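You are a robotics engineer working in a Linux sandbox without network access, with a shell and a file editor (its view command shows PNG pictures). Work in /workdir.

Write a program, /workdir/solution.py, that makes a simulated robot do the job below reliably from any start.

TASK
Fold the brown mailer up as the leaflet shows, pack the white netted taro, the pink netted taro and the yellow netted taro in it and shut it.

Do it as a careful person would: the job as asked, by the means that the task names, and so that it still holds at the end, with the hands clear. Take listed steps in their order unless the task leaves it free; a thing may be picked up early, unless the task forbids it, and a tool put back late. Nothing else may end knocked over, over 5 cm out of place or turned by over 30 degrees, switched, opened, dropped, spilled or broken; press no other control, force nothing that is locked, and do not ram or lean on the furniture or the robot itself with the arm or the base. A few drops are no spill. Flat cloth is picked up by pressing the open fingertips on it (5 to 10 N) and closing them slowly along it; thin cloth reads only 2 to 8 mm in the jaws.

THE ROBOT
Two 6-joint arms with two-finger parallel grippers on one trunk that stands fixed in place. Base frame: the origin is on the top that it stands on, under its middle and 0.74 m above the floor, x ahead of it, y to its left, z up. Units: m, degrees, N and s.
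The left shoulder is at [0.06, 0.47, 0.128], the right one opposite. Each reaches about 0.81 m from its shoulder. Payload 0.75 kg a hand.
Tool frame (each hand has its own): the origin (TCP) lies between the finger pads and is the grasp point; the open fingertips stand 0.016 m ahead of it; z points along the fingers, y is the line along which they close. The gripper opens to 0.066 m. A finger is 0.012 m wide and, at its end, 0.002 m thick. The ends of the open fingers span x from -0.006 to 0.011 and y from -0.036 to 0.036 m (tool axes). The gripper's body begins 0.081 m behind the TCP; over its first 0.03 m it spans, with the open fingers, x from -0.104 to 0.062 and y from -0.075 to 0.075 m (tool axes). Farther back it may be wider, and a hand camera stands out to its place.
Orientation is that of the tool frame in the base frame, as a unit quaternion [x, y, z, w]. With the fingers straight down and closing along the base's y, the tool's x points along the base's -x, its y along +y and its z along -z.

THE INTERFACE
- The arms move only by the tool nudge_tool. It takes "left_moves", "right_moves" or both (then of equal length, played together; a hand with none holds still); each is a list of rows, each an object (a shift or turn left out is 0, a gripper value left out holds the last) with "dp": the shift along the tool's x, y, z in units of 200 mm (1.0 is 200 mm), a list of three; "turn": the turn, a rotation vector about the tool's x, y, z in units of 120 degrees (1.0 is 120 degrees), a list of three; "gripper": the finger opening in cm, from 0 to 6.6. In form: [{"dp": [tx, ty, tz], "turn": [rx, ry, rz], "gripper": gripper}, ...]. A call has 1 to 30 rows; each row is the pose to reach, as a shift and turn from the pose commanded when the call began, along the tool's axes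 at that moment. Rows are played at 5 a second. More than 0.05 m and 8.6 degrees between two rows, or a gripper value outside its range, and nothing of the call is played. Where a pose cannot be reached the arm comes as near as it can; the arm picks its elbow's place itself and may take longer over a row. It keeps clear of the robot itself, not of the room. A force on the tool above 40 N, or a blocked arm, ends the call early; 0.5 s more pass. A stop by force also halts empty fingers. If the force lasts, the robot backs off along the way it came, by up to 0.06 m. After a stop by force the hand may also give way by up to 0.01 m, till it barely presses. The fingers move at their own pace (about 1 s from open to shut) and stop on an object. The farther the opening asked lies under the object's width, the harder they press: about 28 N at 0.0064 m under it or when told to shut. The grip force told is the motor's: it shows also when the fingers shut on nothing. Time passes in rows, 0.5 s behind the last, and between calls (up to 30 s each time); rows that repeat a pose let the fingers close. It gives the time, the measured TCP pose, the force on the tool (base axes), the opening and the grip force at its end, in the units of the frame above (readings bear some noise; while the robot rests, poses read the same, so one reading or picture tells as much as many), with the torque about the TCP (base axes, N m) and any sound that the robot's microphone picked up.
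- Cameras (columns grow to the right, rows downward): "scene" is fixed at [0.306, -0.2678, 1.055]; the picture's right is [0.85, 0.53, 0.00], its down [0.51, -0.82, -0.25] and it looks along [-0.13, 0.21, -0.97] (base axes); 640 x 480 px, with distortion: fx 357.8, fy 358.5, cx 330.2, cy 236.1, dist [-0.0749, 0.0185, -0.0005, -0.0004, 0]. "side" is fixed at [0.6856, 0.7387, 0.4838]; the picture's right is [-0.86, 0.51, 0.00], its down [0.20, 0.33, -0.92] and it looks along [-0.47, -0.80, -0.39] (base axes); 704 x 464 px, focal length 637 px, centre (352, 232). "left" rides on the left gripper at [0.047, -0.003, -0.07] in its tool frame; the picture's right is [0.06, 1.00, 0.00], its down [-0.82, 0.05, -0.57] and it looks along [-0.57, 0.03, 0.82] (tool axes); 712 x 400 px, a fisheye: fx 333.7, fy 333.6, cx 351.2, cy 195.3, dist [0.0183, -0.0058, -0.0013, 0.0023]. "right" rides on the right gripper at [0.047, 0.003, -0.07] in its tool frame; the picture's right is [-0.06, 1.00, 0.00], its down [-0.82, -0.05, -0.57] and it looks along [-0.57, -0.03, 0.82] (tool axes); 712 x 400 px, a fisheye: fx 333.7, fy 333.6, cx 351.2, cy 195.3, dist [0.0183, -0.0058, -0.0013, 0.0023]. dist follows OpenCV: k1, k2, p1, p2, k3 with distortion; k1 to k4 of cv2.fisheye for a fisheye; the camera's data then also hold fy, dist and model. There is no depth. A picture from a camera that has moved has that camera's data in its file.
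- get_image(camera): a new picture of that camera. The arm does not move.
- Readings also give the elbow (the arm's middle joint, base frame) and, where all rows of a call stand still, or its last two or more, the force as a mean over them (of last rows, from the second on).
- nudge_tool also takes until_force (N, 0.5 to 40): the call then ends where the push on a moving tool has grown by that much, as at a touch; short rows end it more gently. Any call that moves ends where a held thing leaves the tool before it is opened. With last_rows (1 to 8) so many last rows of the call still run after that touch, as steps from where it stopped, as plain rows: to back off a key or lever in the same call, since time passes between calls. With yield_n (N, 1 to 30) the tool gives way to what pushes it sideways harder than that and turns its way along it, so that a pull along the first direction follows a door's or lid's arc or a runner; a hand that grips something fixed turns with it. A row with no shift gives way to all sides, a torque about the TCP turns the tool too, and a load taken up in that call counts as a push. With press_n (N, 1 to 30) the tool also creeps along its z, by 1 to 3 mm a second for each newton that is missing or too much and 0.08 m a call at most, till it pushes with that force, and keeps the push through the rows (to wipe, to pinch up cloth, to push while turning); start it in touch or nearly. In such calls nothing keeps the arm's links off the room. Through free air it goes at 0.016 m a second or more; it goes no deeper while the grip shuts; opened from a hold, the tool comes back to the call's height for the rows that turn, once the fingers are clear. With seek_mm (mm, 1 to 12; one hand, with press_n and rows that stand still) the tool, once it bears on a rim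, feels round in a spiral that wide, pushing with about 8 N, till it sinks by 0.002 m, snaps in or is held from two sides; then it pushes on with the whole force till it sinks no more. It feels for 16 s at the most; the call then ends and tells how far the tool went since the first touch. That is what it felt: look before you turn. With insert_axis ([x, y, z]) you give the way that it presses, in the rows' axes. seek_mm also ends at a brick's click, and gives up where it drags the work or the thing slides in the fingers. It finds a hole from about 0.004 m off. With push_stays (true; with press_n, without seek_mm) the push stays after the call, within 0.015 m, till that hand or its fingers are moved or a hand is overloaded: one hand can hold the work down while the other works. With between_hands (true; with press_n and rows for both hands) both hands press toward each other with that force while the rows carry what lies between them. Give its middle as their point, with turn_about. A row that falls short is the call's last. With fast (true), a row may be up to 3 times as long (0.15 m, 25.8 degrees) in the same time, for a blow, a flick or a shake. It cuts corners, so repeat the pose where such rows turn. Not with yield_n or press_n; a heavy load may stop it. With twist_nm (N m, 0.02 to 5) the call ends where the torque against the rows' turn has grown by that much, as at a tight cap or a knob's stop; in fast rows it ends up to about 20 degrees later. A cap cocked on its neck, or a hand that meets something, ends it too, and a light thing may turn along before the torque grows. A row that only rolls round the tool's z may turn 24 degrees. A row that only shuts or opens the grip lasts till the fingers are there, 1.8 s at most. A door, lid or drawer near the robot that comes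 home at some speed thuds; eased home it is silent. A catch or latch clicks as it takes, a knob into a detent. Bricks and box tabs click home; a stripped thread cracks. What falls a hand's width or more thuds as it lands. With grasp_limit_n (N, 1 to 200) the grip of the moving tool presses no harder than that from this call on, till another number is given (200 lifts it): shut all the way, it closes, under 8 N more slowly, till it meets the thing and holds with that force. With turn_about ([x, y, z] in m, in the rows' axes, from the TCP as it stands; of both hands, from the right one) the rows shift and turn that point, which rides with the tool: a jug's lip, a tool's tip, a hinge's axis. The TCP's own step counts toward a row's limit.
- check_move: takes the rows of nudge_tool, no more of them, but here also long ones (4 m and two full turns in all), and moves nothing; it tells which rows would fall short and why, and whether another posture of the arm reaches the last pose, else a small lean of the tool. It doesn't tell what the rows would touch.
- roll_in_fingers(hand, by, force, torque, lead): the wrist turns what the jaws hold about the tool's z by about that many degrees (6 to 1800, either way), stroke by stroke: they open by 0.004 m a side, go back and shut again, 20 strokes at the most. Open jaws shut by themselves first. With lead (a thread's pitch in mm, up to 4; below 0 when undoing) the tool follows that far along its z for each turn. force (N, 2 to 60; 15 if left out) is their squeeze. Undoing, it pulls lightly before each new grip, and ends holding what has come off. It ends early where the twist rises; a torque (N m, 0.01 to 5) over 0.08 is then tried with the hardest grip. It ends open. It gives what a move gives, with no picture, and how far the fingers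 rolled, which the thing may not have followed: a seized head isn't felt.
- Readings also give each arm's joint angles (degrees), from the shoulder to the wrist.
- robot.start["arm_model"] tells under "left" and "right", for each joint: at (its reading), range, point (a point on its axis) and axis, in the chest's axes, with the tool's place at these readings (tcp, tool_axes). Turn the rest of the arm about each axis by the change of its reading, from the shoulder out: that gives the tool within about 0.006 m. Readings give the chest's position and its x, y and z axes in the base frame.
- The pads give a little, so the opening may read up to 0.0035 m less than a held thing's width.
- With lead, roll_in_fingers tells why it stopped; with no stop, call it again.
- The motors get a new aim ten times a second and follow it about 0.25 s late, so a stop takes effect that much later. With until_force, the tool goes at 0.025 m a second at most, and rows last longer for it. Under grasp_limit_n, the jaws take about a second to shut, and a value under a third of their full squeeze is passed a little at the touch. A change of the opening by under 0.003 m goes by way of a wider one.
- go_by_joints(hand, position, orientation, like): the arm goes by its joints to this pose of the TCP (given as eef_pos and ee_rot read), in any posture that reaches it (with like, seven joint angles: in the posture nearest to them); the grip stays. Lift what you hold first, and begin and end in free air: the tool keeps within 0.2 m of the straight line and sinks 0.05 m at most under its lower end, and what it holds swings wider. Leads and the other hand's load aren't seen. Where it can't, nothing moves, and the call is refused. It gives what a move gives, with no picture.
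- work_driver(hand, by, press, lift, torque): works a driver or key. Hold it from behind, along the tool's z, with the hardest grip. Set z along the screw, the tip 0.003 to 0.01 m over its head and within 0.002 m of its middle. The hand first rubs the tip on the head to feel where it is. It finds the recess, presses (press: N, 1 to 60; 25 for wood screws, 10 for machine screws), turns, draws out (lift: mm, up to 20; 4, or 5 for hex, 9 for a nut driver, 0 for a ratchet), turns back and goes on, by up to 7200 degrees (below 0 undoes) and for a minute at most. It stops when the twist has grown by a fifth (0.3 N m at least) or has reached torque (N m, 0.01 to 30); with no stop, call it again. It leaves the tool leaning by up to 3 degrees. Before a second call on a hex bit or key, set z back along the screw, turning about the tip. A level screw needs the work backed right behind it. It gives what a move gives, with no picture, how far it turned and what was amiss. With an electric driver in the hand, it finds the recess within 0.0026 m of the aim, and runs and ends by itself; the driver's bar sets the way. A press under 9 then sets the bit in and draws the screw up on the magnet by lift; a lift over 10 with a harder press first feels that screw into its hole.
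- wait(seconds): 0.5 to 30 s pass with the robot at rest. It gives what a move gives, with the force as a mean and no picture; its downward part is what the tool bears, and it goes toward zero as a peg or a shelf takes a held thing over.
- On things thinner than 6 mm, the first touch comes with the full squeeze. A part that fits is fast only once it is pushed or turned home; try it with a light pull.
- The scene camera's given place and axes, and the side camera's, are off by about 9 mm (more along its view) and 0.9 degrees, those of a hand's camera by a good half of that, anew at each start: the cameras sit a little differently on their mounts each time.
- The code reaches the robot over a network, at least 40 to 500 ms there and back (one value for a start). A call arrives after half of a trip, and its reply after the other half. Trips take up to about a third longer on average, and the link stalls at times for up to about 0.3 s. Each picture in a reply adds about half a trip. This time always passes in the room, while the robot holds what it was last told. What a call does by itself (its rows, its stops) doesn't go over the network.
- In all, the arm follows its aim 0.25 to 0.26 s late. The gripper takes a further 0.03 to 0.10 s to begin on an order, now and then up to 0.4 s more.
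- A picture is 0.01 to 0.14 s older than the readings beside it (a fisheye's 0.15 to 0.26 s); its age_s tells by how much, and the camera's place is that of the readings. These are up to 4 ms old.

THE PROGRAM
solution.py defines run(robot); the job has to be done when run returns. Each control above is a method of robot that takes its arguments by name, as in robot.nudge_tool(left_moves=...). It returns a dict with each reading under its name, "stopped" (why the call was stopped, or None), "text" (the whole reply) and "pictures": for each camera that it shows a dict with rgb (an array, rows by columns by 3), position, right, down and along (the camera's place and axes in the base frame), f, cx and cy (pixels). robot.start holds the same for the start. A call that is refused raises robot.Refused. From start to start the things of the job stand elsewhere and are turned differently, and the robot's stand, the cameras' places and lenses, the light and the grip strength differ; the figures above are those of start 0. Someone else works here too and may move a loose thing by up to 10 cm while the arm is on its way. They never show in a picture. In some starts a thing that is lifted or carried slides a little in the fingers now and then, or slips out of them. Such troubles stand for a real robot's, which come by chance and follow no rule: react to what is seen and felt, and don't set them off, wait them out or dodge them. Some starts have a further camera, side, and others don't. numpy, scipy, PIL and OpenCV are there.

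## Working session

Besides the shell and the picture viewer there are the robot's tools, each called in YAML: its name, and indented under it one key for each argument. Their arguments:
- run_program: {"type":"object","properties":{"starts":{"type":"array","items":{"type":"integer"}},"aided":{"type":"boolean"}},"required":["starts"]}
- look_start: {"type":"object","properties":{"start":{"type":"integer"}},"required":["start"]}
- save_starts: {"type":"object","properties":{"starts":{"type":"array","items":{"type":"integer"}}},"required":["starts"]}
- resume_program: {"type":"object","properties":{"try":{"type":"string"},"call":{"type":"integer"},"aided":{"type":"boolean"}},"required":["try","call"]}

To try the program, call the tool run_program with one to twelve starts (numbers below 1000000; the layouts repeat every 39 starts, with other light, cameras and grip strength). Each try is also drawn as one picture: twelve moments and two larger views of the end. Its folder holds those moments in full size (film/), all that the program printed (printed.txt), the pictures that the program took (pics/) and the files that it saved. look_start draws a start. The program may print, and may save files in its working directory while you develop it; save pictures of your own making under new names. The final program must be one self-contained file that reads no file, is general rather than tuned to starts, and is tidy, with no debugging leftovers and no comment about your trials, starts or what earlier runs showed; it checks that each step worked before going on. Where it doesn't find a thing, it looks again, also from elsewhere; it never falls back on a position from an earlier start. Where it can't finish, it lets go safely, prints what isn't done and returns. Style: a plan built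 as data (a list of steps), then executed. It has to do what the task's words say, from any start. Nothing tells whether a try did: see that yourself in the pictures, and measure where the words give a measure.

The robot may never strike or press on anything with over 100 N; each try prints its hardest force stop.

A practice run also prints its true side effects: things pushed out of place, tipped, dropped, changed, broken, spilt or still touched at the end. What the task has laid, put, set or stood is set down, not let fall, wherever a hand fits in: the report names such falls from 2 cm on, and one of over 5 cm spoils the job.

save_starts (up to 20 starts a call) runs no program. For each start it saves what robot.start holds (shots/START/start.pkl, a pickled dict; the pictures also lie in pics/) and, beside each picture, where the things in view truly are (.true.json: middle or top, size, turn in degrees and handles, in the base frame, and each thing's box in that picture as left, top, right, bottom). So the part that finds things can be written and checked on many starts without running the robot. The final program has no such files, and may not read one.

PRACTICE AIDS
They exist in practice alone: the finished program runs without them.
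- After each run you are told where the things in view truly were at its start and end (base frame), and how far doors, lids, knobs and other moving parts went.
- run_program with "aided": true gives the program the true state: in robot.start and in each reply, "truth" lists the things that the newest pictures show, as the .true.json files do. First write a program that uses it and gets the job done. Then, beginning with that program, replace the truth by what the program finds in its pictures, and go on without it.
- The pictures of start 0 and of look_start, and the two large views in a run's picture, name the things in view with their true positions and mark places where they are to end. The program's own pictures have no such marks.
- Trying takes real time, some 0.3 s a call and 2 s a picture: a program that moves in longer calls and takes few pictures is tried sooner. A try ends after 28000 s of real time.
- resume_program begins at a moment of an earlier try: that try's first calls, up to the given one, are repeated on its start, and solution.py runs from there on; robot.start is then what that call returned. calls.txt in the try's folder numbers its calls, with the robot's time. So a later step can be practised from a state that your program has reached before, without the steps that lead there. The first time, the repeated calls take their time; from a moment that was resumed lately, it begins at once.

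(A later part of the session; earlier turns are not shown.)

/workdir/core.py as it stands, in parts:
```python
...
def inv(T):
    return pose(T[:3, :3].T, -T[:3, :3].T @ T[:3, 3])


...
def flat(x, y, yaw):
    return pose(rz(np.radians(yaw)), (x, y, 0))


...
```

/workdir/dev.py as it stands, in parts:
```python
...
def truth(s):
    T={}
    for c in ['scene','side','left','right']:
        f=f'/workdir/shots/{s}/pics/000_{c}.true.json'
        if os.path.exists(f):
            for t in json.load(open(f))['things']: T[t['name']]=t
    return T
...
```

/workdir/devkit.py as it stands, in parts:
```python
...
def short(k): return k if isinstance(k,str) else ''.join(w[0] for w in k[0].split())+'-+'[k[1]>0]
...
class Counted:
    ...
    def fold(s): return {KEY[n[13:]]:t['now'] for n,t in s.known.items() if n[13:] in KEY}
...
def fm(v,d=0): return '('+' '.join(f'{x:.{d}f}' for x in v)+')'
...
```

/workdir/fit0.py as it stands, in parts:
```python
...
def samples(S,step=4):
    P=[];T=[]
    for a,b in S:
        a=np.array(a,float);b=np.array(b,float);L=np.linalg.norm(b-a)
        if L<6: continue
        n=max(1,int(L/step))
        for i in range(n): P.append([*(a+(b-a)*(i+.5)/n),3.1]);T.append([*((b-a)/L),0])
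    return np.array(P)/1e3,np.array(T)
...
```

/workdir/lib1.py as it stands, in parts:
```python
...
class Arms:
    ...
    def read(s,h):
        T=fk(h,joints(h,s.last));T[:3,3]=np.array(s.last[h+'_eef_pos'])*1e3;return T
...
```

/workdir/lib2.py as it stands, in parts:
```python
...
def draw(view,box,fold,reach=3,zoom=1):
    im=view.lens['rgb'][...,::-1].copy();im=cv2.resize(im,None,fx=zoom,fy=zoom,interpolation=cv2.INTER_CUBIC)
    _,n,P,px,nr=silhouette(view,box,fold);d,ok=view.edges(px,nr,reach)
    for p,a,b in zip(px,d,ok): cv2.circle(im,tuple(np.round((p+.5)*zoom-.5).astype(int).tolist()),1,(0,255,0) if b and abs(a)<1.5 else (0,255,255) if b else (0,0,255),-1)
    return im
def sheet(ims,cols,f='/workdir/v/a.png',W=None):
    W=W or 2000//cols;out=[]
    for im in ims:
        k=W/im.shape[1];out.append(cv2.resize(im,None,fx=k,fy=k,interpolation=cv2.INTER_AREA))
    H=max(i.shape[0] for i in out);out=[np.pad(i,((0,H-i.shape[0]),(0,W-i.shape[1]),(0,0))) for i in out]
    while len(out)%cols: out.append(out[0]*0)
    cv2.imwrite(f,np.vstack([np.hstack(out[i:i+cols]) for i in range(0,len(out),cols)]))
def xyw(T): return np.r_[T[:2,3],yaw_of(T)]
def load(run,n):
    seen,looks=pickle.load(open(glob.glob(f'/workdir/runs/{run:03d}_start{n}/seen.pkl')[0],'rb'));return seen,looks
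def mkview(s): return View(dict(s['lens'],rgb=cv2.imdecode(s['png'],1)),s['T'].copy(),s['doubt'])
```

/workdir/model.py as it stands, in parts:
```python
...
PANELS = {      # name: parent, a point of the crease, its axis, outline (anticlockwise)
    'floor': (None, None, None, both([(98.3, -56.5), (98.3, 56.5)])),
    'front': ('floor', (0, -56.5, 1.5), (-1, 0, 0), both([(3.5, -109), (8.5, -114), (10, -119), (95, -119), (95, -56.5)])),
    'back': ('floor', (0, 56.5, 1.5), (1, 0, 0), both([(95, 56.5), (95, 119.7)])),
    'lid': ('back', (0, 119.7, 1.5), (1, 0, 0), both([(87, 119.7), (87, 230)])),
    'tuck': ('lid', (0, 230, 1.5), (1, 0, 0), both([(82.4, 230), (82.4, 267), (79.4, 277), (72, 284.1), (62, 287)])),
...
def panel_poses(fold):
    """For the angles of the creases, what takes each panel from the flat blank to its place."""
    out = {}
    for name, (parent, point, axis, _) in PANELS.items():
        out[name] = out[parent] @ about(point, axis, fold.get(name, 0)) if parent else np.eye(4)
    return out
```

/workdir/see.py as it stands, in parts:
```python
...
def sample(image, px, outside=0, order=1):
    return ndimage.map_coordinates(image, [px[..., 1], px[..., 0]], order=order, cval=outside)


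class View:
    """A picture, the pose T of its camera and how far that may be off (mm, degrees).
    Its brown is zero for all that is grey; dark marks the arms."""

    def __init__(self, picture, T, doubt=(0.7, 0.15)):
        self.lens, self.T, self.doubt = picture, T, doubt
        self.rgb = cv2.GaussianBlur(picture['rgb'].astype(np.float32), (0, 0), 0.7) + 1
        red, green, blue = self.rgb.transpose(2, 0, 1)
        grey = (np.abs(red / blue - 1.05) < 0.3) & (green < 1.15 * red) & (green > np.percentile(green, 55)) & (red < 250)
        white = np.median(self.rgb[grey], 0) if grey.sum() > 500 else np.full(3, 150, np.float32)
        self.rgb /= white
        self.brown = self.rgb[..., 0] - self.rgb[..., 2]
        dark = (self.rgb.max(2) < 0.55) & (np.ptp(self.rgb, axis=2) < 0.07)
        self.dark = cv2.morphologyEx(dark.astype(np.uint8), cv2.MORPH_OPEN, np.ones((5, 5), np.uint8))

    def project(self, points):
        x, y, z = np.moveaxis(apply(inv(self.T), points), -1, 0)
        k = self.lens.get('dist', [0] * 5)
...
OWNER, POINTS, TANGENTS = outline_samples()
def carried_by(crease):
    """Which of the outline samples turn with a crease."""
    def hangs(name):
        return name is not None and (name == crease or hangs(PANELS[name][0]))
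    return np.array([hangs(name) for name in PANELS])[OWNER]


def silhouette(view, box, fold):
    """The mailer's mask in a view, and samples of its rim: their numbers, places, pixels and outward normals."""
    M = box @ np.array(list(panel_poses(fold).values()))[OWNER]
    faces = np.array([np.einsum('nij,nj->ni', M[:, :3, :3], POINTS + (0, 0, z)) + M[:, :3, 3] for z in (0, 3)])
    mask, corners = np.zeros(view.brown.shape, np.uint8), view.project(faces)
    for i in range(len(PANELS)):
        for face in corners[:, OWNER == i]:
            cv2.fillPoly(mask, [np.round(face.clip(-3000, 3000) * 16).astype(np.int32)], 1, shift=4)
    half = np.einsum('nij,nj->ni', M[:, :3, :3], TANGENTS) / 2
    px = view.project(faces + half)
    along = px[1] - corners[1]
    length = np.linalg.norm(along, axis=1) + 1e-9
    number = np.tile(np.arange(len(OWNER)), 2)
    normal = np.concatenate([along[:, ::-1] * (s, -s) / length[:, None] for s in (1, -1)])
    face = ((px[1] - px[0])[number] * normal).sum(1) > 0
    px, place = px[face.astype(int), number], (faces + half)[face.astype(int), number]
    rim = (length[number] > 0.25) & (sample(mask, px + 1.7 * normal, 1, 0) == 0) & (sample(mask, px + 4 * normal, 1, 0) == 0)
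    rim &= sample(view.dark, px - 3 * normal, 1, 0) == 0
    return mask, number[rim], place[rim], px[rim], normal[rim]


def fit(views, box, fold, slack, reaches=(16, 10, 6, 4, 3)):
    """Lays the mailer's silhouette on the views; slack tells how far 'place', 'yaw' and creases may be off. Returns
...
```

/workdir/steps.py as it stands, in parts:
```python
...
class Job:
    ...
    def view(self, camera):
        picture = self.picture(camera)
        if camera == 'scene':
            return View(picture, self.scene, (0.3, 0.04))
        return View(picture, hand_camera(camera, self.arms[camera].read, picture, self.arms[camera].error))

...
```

```bash
cd /workdir && cat runs/042_start32/printed.txt | tail -70; ls v | head -50
```

```text
== survey
survey (169 51 62) edge 305.0 gauge (-1.4 1.3 0.3)
== find white
== find pink
== find yellow
== put_aside white
   white 0.82 err(0 0 9)
   white 0.82 err(0 0 9)
[gripped 22 #88] d(0 -0 -0) |e(0 0 1) F(2 -1 0) g40
[down #94] d(0 -0 -0) |e(0 -0 1) F(1 -1 8) g40
   white 0.86 err(-2 1 3)
== put_aside pink
   pink 0.94 err(-0 2 6)
   pink 0.94 err(-0 2 6)
[gripped 22 #118] d(0 -0 -0) |e(1 -0 -1) F(-1 -1 0) g38
[down #121] d(0 -0 -0) |e(0 0 1) F(0 0 2) g38
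   pink 0.97 err(2 3 13)
== put_aside yellow
   yellow 0.98 err(-0 1 3)
   yellow 0.98 err(-2 -1 -3)
[gripped 22 #145] d(-0 -0 -0) |e(1 -3 1) F(0 1 0) g42
[down #148] d(0 -0 -0) |e(0 -1 -0) F(2 1 2) g42
   yellow 0.98 err(3 -1 2)
== drag
[look (169 51 62) #161] d(0 -0 -0)
[dragged #170] d(5 11 -6) |e(-0 -3 4) F(4 2 6) g8 |e(7 5 4) F(-2 6 6) g9
[look (242 1 86) #184] d(-1 -0 0)
== raise_front
[front #193] d(3 3 0) t1 front=134 |e(1 1 3) F(1 0 3) g2
[look (241 3 86) #206] d(-0 -0 -0) front=78
== set_front
[over #220] d(2 2 0) fe+=-21 fe-=-21 front=146 |e(2 1 2) F(-1 -0 5) g3
[look (241 1 86) !fe++9 !fe-+9 #233] d(0 0 -0) fe+=-9 fe-=-9 front=87
== raise_back
[tipped #244] d(-2 0 0) t8 o-=5 be-=3 |e(0 -1 0) F(7 -6 1) g2
[pinched #255] d(-0 3 1) t1 be+=44 o-=1 |e(-0 -1 1) F(-5 -0 -3) g2
[over #268] d(-4 -17 4) be+=-32 back=148 be-=-28 |e(-3 0 2) F(0 3 6) g3
[look (246 -7 84) !fe++9 !fe-+9 !be-+14 #281] d(0 0 -0) be+=-6 back=86 be-=-14
== fold_ears left
[ear #297] d(-0 1 1) t3 front=83 be+=135 |e(1 -3 -2) F(3 2 2) g0
[ear #306] d(1 0 0) t4 fe+=143 be+=80 back=82 |e(-2 -1 1) F(2 2 1) g0
[look (246 -6 84) !fe++4 !fe-+9 !be-+13 #321] d(-1 0 -0) fe+=85
== fold_ears right
[ear #337] d(5 2 -0) back=86 be-=135 |e(2 -2 1) F(-3 1 1) g0
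[ear #346] d(4 3 0) fe-=139 be-=80 |e(0 -2 -2) F(-3 2 1) g0
[look (243 -1 84) !fe-+5 #361] d(-1 -0 -0) fe-=83
== roll_side right
[under #374] d(6 -2 0) t8 back=91 |e(-1 -1 -1) F(-4 1 2) g0
[rolled #378] d(1 -4 1) fe-=90 o-=90 t-=69 i-=109 be-=90 |e(1 2 -2) F(8 -2 -0) g10
[squeezed #380] d(-0 -5 0) |e(-0 2 -3) F(5 -1 -0) g8
[seat #391] d(-1 -4 0) o-=45 t-=44 i-=76 be-=86 |e(5 -1 9) F(1 1 12) g0
[look (246 -4 85) !fe-+7 !o-+67 !t-+52 !i-+30 !be-+7 #408] d(-0 0 -0) fe-=83 o-=43 t-=38 i-=60 back=88 be-=84
== roll_side left
[under #424] d(-3 -3 -0) t9 |e(1 -0 0) F(4 5 2) g0
[rolled #428] d(-0 -5 -1) fe+=90 t+=69 o+=90 i+=109 be+=90 lid=3 |e(-4 1 3) F(-6 -2 4) g16
[squeezed #430] d(2 -6 -0) t+=77 i+=104 |e(1 2 -1) F(1 3 10) g9
   #439 heard: click, click
[seat #441] d(2 -5 -0) t+=81 i+=99 |e(-1 -2 4) F(-3 1 8) g0
[look (252 -1 84) !t++9 !o+-4 !i+-8 #458] d(-1 -0 -0)
== pack white -45 -6
   white 0.83 err(-1 2 3)
   white 0.80 err(-1 2 3)
[gripped 22 #472] d(0 -0 -0) |e(0 0 -1) F(-0 -0 -0) g40
   #473 stopped stopped in row 29 (right hand): the force on the tool passed its limit at 52 N (the readings are from after th
FAILED Failed('a move was stopped: stopped in row 29 (right hand): the force on the tool passed its limit at 52 N (the readings are from after the stop); the commanded pose is now the measured one') ['pack:882', 'set_down:850', 'go:278']
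a.png
b.png
m0.png
m12.png
m18.png
m6.png
mos.png
s0.png
s12.png
s18.png
s6.png
```

```bash
cd /workdir && cat > t18.py <<'EOF'
from lib2 import *
ims=[]
for run,n,k in ((42,19,4),(42,19,7),(42,32,8),(42,29,4)):
    seen,looks=load(run,n);L=looks[min(k,len(looks)-1)];print(run,n,len(looks),L['n'],L['creases'])
    for i in L['views']:
        v=mkview(seen[i]);r=v.brown/v.rgb[...,0]
        a=draw(v,L['box'],L['fold'])
        c=np.clip((r-0.22)/0.06,-1,1)*(1-v.dark)
        b=cv2.cvtColor(((c+1)*127).astype(np.uint8),cv2.COLOR_GRAY2BGR)
        ims+=[a,b]
sheet(ims,6)
EOF
OMP_NUM_THREADS=1 timeout 300 python t18.py
```

```text
42 19 9 271 ('back', 'lid', ('back ear', 1))
42 19 9 399 ('back', 'front', ('outer', -1))
42 32 9 458 ('back', 'front', ('outer', 1))
42 29 2 186 ()
```

View /workdir/v/a.png

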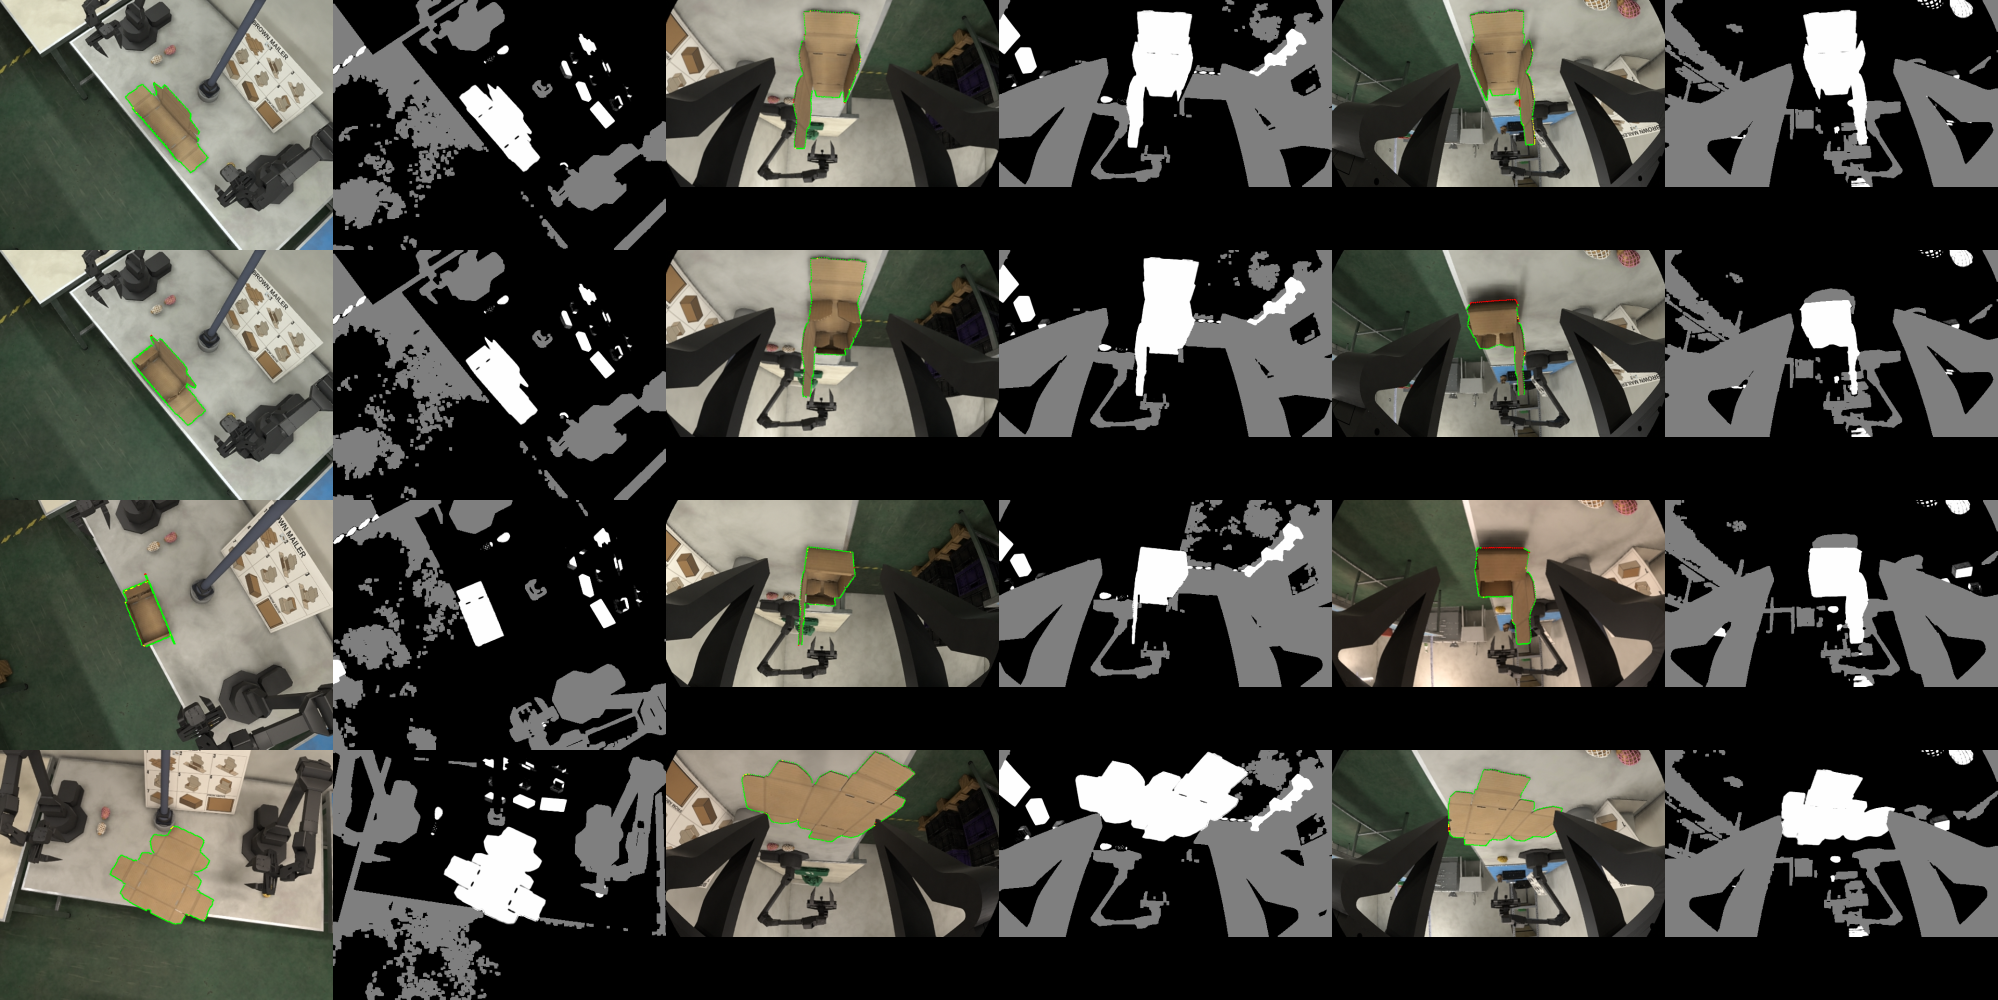

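```bash
cd /workdir && cp see.py see_v2.py && cp steps.py steps_v3.py && python - <<'EOF'
s=open('see.py').read()
s=s.replace('''    Its brown is zero for all that is grey; dark marks the arms."""''','''    Its brown is zero for all that is grey; dark marks the arms; card is 1 on card, -1 off it and 0 where dark."""''')
s=s.replace('''np.ones((5, 5), np.uint8))

    def project''','''np.ones((5, 5), np.uint8))
        self.card = (np.clip((self.brown / self.rgb[..., 0] - 0.22) / 0.06, -1, 1) * (1 - self.dark)).astype(np.float32)

    def project''')
old=s[s.index('def silhouette'):s.index('    half = np.einsum')]
new='''def placed(box, fold):
    """The poses that carry the outline samples, and the samples' places on the card's two faces."""
    M = box @ np.array(list(panel_poses(fold).values()))[OWNER]
    return M, np.array([np.einsum('nij,nj->ni', M[:, :3, :3], POINTS + (0, 0, z)) + M[:, :3, 3] for z in (0, 3)])


def covered(view, faces):
    """The mailer's mask in a view, and the pixels of its outline samples."""
    mask, corners = np.zeros(view.brown.shape, np.uint8), view.project(faces)
    for face in np.round(corners.clip(-3000, 3000) * 16).astype(np.int32):
        for i in range(len(PANELS)):
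            cv2.fillPoly(mask, [face[OWNER == i]], 1, shift=4)
    return mask, corners


def search(views, box, fold, creases):
    """Roughly, the place and the angles of the named creases at which the mailer covers most card and least else.
    What the views do not tell stays as it is expected."""
    weights = [(np.linalg.norm((view.T - box)[:3, 3]) / view.lens['f']) ** 1.5 for view in views]
    expected = np.r_[0, 0, 0, [fold.get(name, 0) for name in creases]]
    choices = [np.arange(-120, 121, 6), np.arange(-120, 121, 6), np.arange(-45, 46, 3)] + [np.arange(-20, 121, 7)] * len(creases)

    def unpack(x):
        return box @ flat(*x[:3]), {**fold, **dict(zip(creases, x[3:]))}

    def merit(x):
        faces = placed(*unpack(x))[1]
        return (sum(w * view.card[covered(view, faces)[0] > 0].sum() for w, view in zip(weights, views))
                - 30 * np.sqrt(np.abs(x - expected)).sum())
    x, best = expected.astype(float), merit(expected)
    for _ in range(6):
        before = best
        for i, values in enumerate(choices):
            for trial in [np.r_[x[:i], value, x[i + 1:]] for value in (*values, expected[i])]:
                best, x = max((best, x), (merit(trial), trial), key=lambda b: b[0])
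        if best < before + 50:
            break
    return unpack(x)


def silhouette(view, box, fold):
    """The mailer's mask in a view, and samples of its rim: their numbers, places, pixels and outward normals."""
    M, faces = placed(box, fold)
    mask, corners = covered(view, faces)
'''
s=s.replace(old,new)
open('see.py','w').write(s)
EOF
cat > t19.py <<'EOF'
from lib2 import *
rng=np.random.default_rng(0)
def test(L,seen,box,fold,creases,tag):
    views=[mkview(seen[i]) for i in L['views']];t=time.time()
    b,f=search(views,box,fold,creases);t=time.time()-t
    slack={'place':8,'yaw':3,**{k:3 for k in fold},**{k:10 for k in creases}}
    b,f2,share,cov=fit(views,b,f,slack,(8,5,3))
    print(L['n'],tag,'d',fm(xyw(inv(b)@L['box'])),' '.join(f"{short(k)}={L['fold'][k]:.0f}/{f[k]:.0f}/{f2[k]:.0f}" for k in creases),'!',[f"{short(k)}{f2[k]-v:+.0f}" for k,v in L['fold'].items() if k not in creases and abs(f2[k]-v)>4],f'{share:.2f} {t:.1f}s')
for run,n in ((42,19),(42,32),(43,19)):
    seen,looks=load(run,n)
    for L in looks[1:]:
        F=dict(L['fold']);cr=[c for c in L['creases'] if c not in('lid',)]
        if any('outer' in c for c in cr):
            s=cr[-1][1];cr=[('outer',s),('top',s),('inner',s)];F.update(dict(zip(cr,(90,80,100))))
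        elif any('ear' in c for c in cr):
            cr=[(e,s) for e in('front ear','back ear') for s in(1,-1)];F.update({c:80 if F[c]<40 else -8 for c in cr})
        else: F.update({c:20 for c in cr})
        a=rng.uniform(0,6.28);test(L,seen,L['box']@flat(100*np.cos(a),100*np.sin(a),rng.uniform(-20,20)) if L['n']%2 else L['box']@flat(4,5,2),F,cr,'far' if L['n']%2 else 'near')
EOF
OMP_NUM_THREADS=1 timeout 570 python t19.py
```

```text
175 far d (-0 -0 0)  ! [] 0.98 3.0s
197 far d (-1 -0 0) front=78/78/79 ! [] 0.97 4.9s
224 near d (-0 -1 0) front=86/85/86 ! [] 0.97 5.3s
271 far d (-0 0 -0) back=88/85/88 be+=-6/-13/-6 ! [] 0.98 4.1s
311 far d (-0 -0 0) be+=83/99/83 fe+=80/20/15 ! [] 0.97 5.0s
348 near d (-0 0 0) be-=83/92/81 fe-=77/20/16 ! [] 0.97 2.6s
399 far d (-1 -0 -0) o-=48/57/44 t-=39/80/70 i-=62/15/32 ! [] 0.92 6.9s
449 far d (-1 0 -0) o+=42/22/45 t+=36/-6/2 i+=62/99/94 ! [] 0.86 3.5s
184 near d (-1 -0 0)  ! [] 0.97 3.4s
206 near d (0 -0 -0) front=78/71/78 ! [] 0.97 2.7s
233 far d (-0 0 -0) front=87/85/87 ! [] 0.96 2.6s
281 far d (-0 0 -0) back=86/85/87 be+=-6/-6/-6 ! [] 0.97 5.3s
321 far d (-1 0 -0) be+=80/20/16 fe+=85/99/89 ! [] 0.97 7.4s
361 far d (-1 -0 -0) be-=80/20/22 fe-=83/106/88 ! [] 0.96 6.1s
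408 near d (-1 -0 -0) o-=43/50/48 t-=38/1/-0 i-=60/99/96 ! [] 0.93 3.4s
458 near d (-1 -0 -0) o+=90/92/86 t+=81/80/82 i+=98/100/104 ! [] 0.93 3.5s
462 near d (-0 -0 -0) o+=90/90/89 t+=78/80/76 i+=101/100/104 ! [] 0.98 3.5s
```

```bash
cd /workdir && cat > t20.py <<'EOF'
from lib2 import *
def scan(view,box,fold,name,angles):
    L=np.log(view.rgb[...,0]);gy,gx=np.gradient(L);k=carried_by(name)&(np.abs(POINTS[:,0])>100);out=[]
    for a in angles:
        M,faces=placed(box,{**fold,name:a});P=faces[:,k];px=view.project(P);al=view.project(P+np.einsum('nij,nj->ni',M[k,:3,:3],TANGENTS[k]))-px
        n=al[...,::-1]*(1,-1)/np.linalg.norm(al,axis=-1,keepdims=True)
        gxx,gyy=sample(gx,px),sample(gy,px)
        g=np.abs(gxx*n[...,0]+gyy*n[...,1])-np.abs(gxx*n[...,1]-gyy*n[...,0])
        out.append(np.clip(g.max(0),0,0.04).mean()/0.04)
    return np.array(out)
A=np.arange(-25,120,2);ims=[]
for run,n in ((42,19),(42,32),(42,7)):
    seen,looks=load(run,n)
    for L in looks:
        if not any('ear' in c[0] for c in L['creases']): continue
        views=[mkview(seen[i]) for i in L['views']];b,f,_,_=fit(views,L['box'],L['fold'],{'place':3,'yaw':1,'front':2,'back':2},(4,3))
        o=[]
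        for s in(1,-1):
            for e in('front ear','back ear'):
                r=scan(views[1 if s>0 else 2],b,f,(e,s),A);i=r.argmax();o.append(f"{L['fold'][e,s]:.0f}/{A[i]}({r[i]:.2f},{r[np.abs(A-A[i])>12].max():.2f})")
        print(n,L['n'],*o)
    ims+=[cv2.resize(v.lens['rgb'][:260,200:520,::-1],None,fx=2,fy=2) for v in views[1:]]
sheet(ims[:4],4)
EOF
OMP_NUM_THREADS=1 timeout 570 python t20.py
```

```text
19 271 -4/-5(1.00,0.60) -6/-5(0.94,0.47) -4/-5(1.00,0.66) -13/-13(0.99,0.49)
19 311 80/77(0.96,0.53) 83/79(0.85,0.54) -4/-7(1.00,0.41) -13/-13(1.00,0.40)
19 348 80/77(0.90,0.57) 83/79(0.79,0.58) 77/73(0.97,0.74) 83/77(1.00,0.75)
32 281 -9/-7(0.97,0.43) -6/-7(0.85,0.46) -9/-9(0.97,0.49) -14/-13(0.99,0.40)
32 321 85/87(0.98,0.67) 80/77(0.80,0.55) -9/-13(0.94,0.61) -13/-17(1.00,0.33)
32 361 85/85(0.95,0.60) 80/75(0.87,0.64) 83/79(0.98,0.60) 80/79(1.00,0.39)
```

View /workdir/v/a.png

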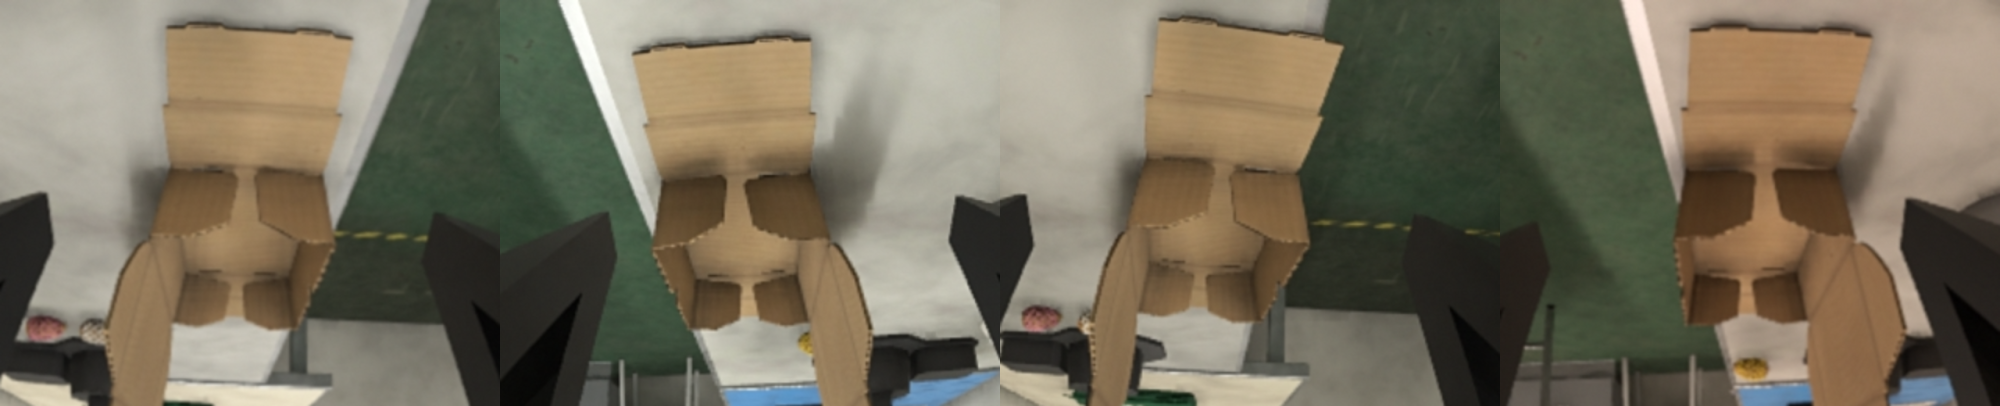

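```bash
cd /workdir && python - <<'EOF'
from dev import truth
T=truth(6)
for k in ('brown mailer','brown mailer left wall top','brown mailer tuck flap','brown mailer lid'): print(T.get(k))
print([k for k in T if 'mailer' not in k]);print([v for k,v in T.items() if 'goal' in k][:1])
EOF
ls pics | head -5; grep -l . runs/0[0-3]*/printed.txt | wc -l; grep -h "heard" runs/0[0-3]*/printed.txt | sed 's/.*heard/heard/' | sort | uniq -c
```

```text
{'name': 'brown mailer', 'centre': [0.242, -0.009, 0.002], 'size': [0.196, 0.113, 0.003], 'yaw': 87.0, 'tilt': 0, 'foot_top_z': [0.0, 0.003], 'box': [478, -116, 703, 72]}
{'name': 'brown mailer left wall top', 'centre': [0.232, -0.174, 0.002], 'moves': 'turns', 'axis': [-1.0, 0.06, 0.0], 'pivot': [0.232, -0.17, 0.002], 'now': 0.0, 'shut_open': [90.0, 0.0], 'box': [424, -124, 487, -6]}
None
None
['white netted taro', 'pink netted taro', 'yellow netted taro']
[]
37
      2 heard: click, click
```

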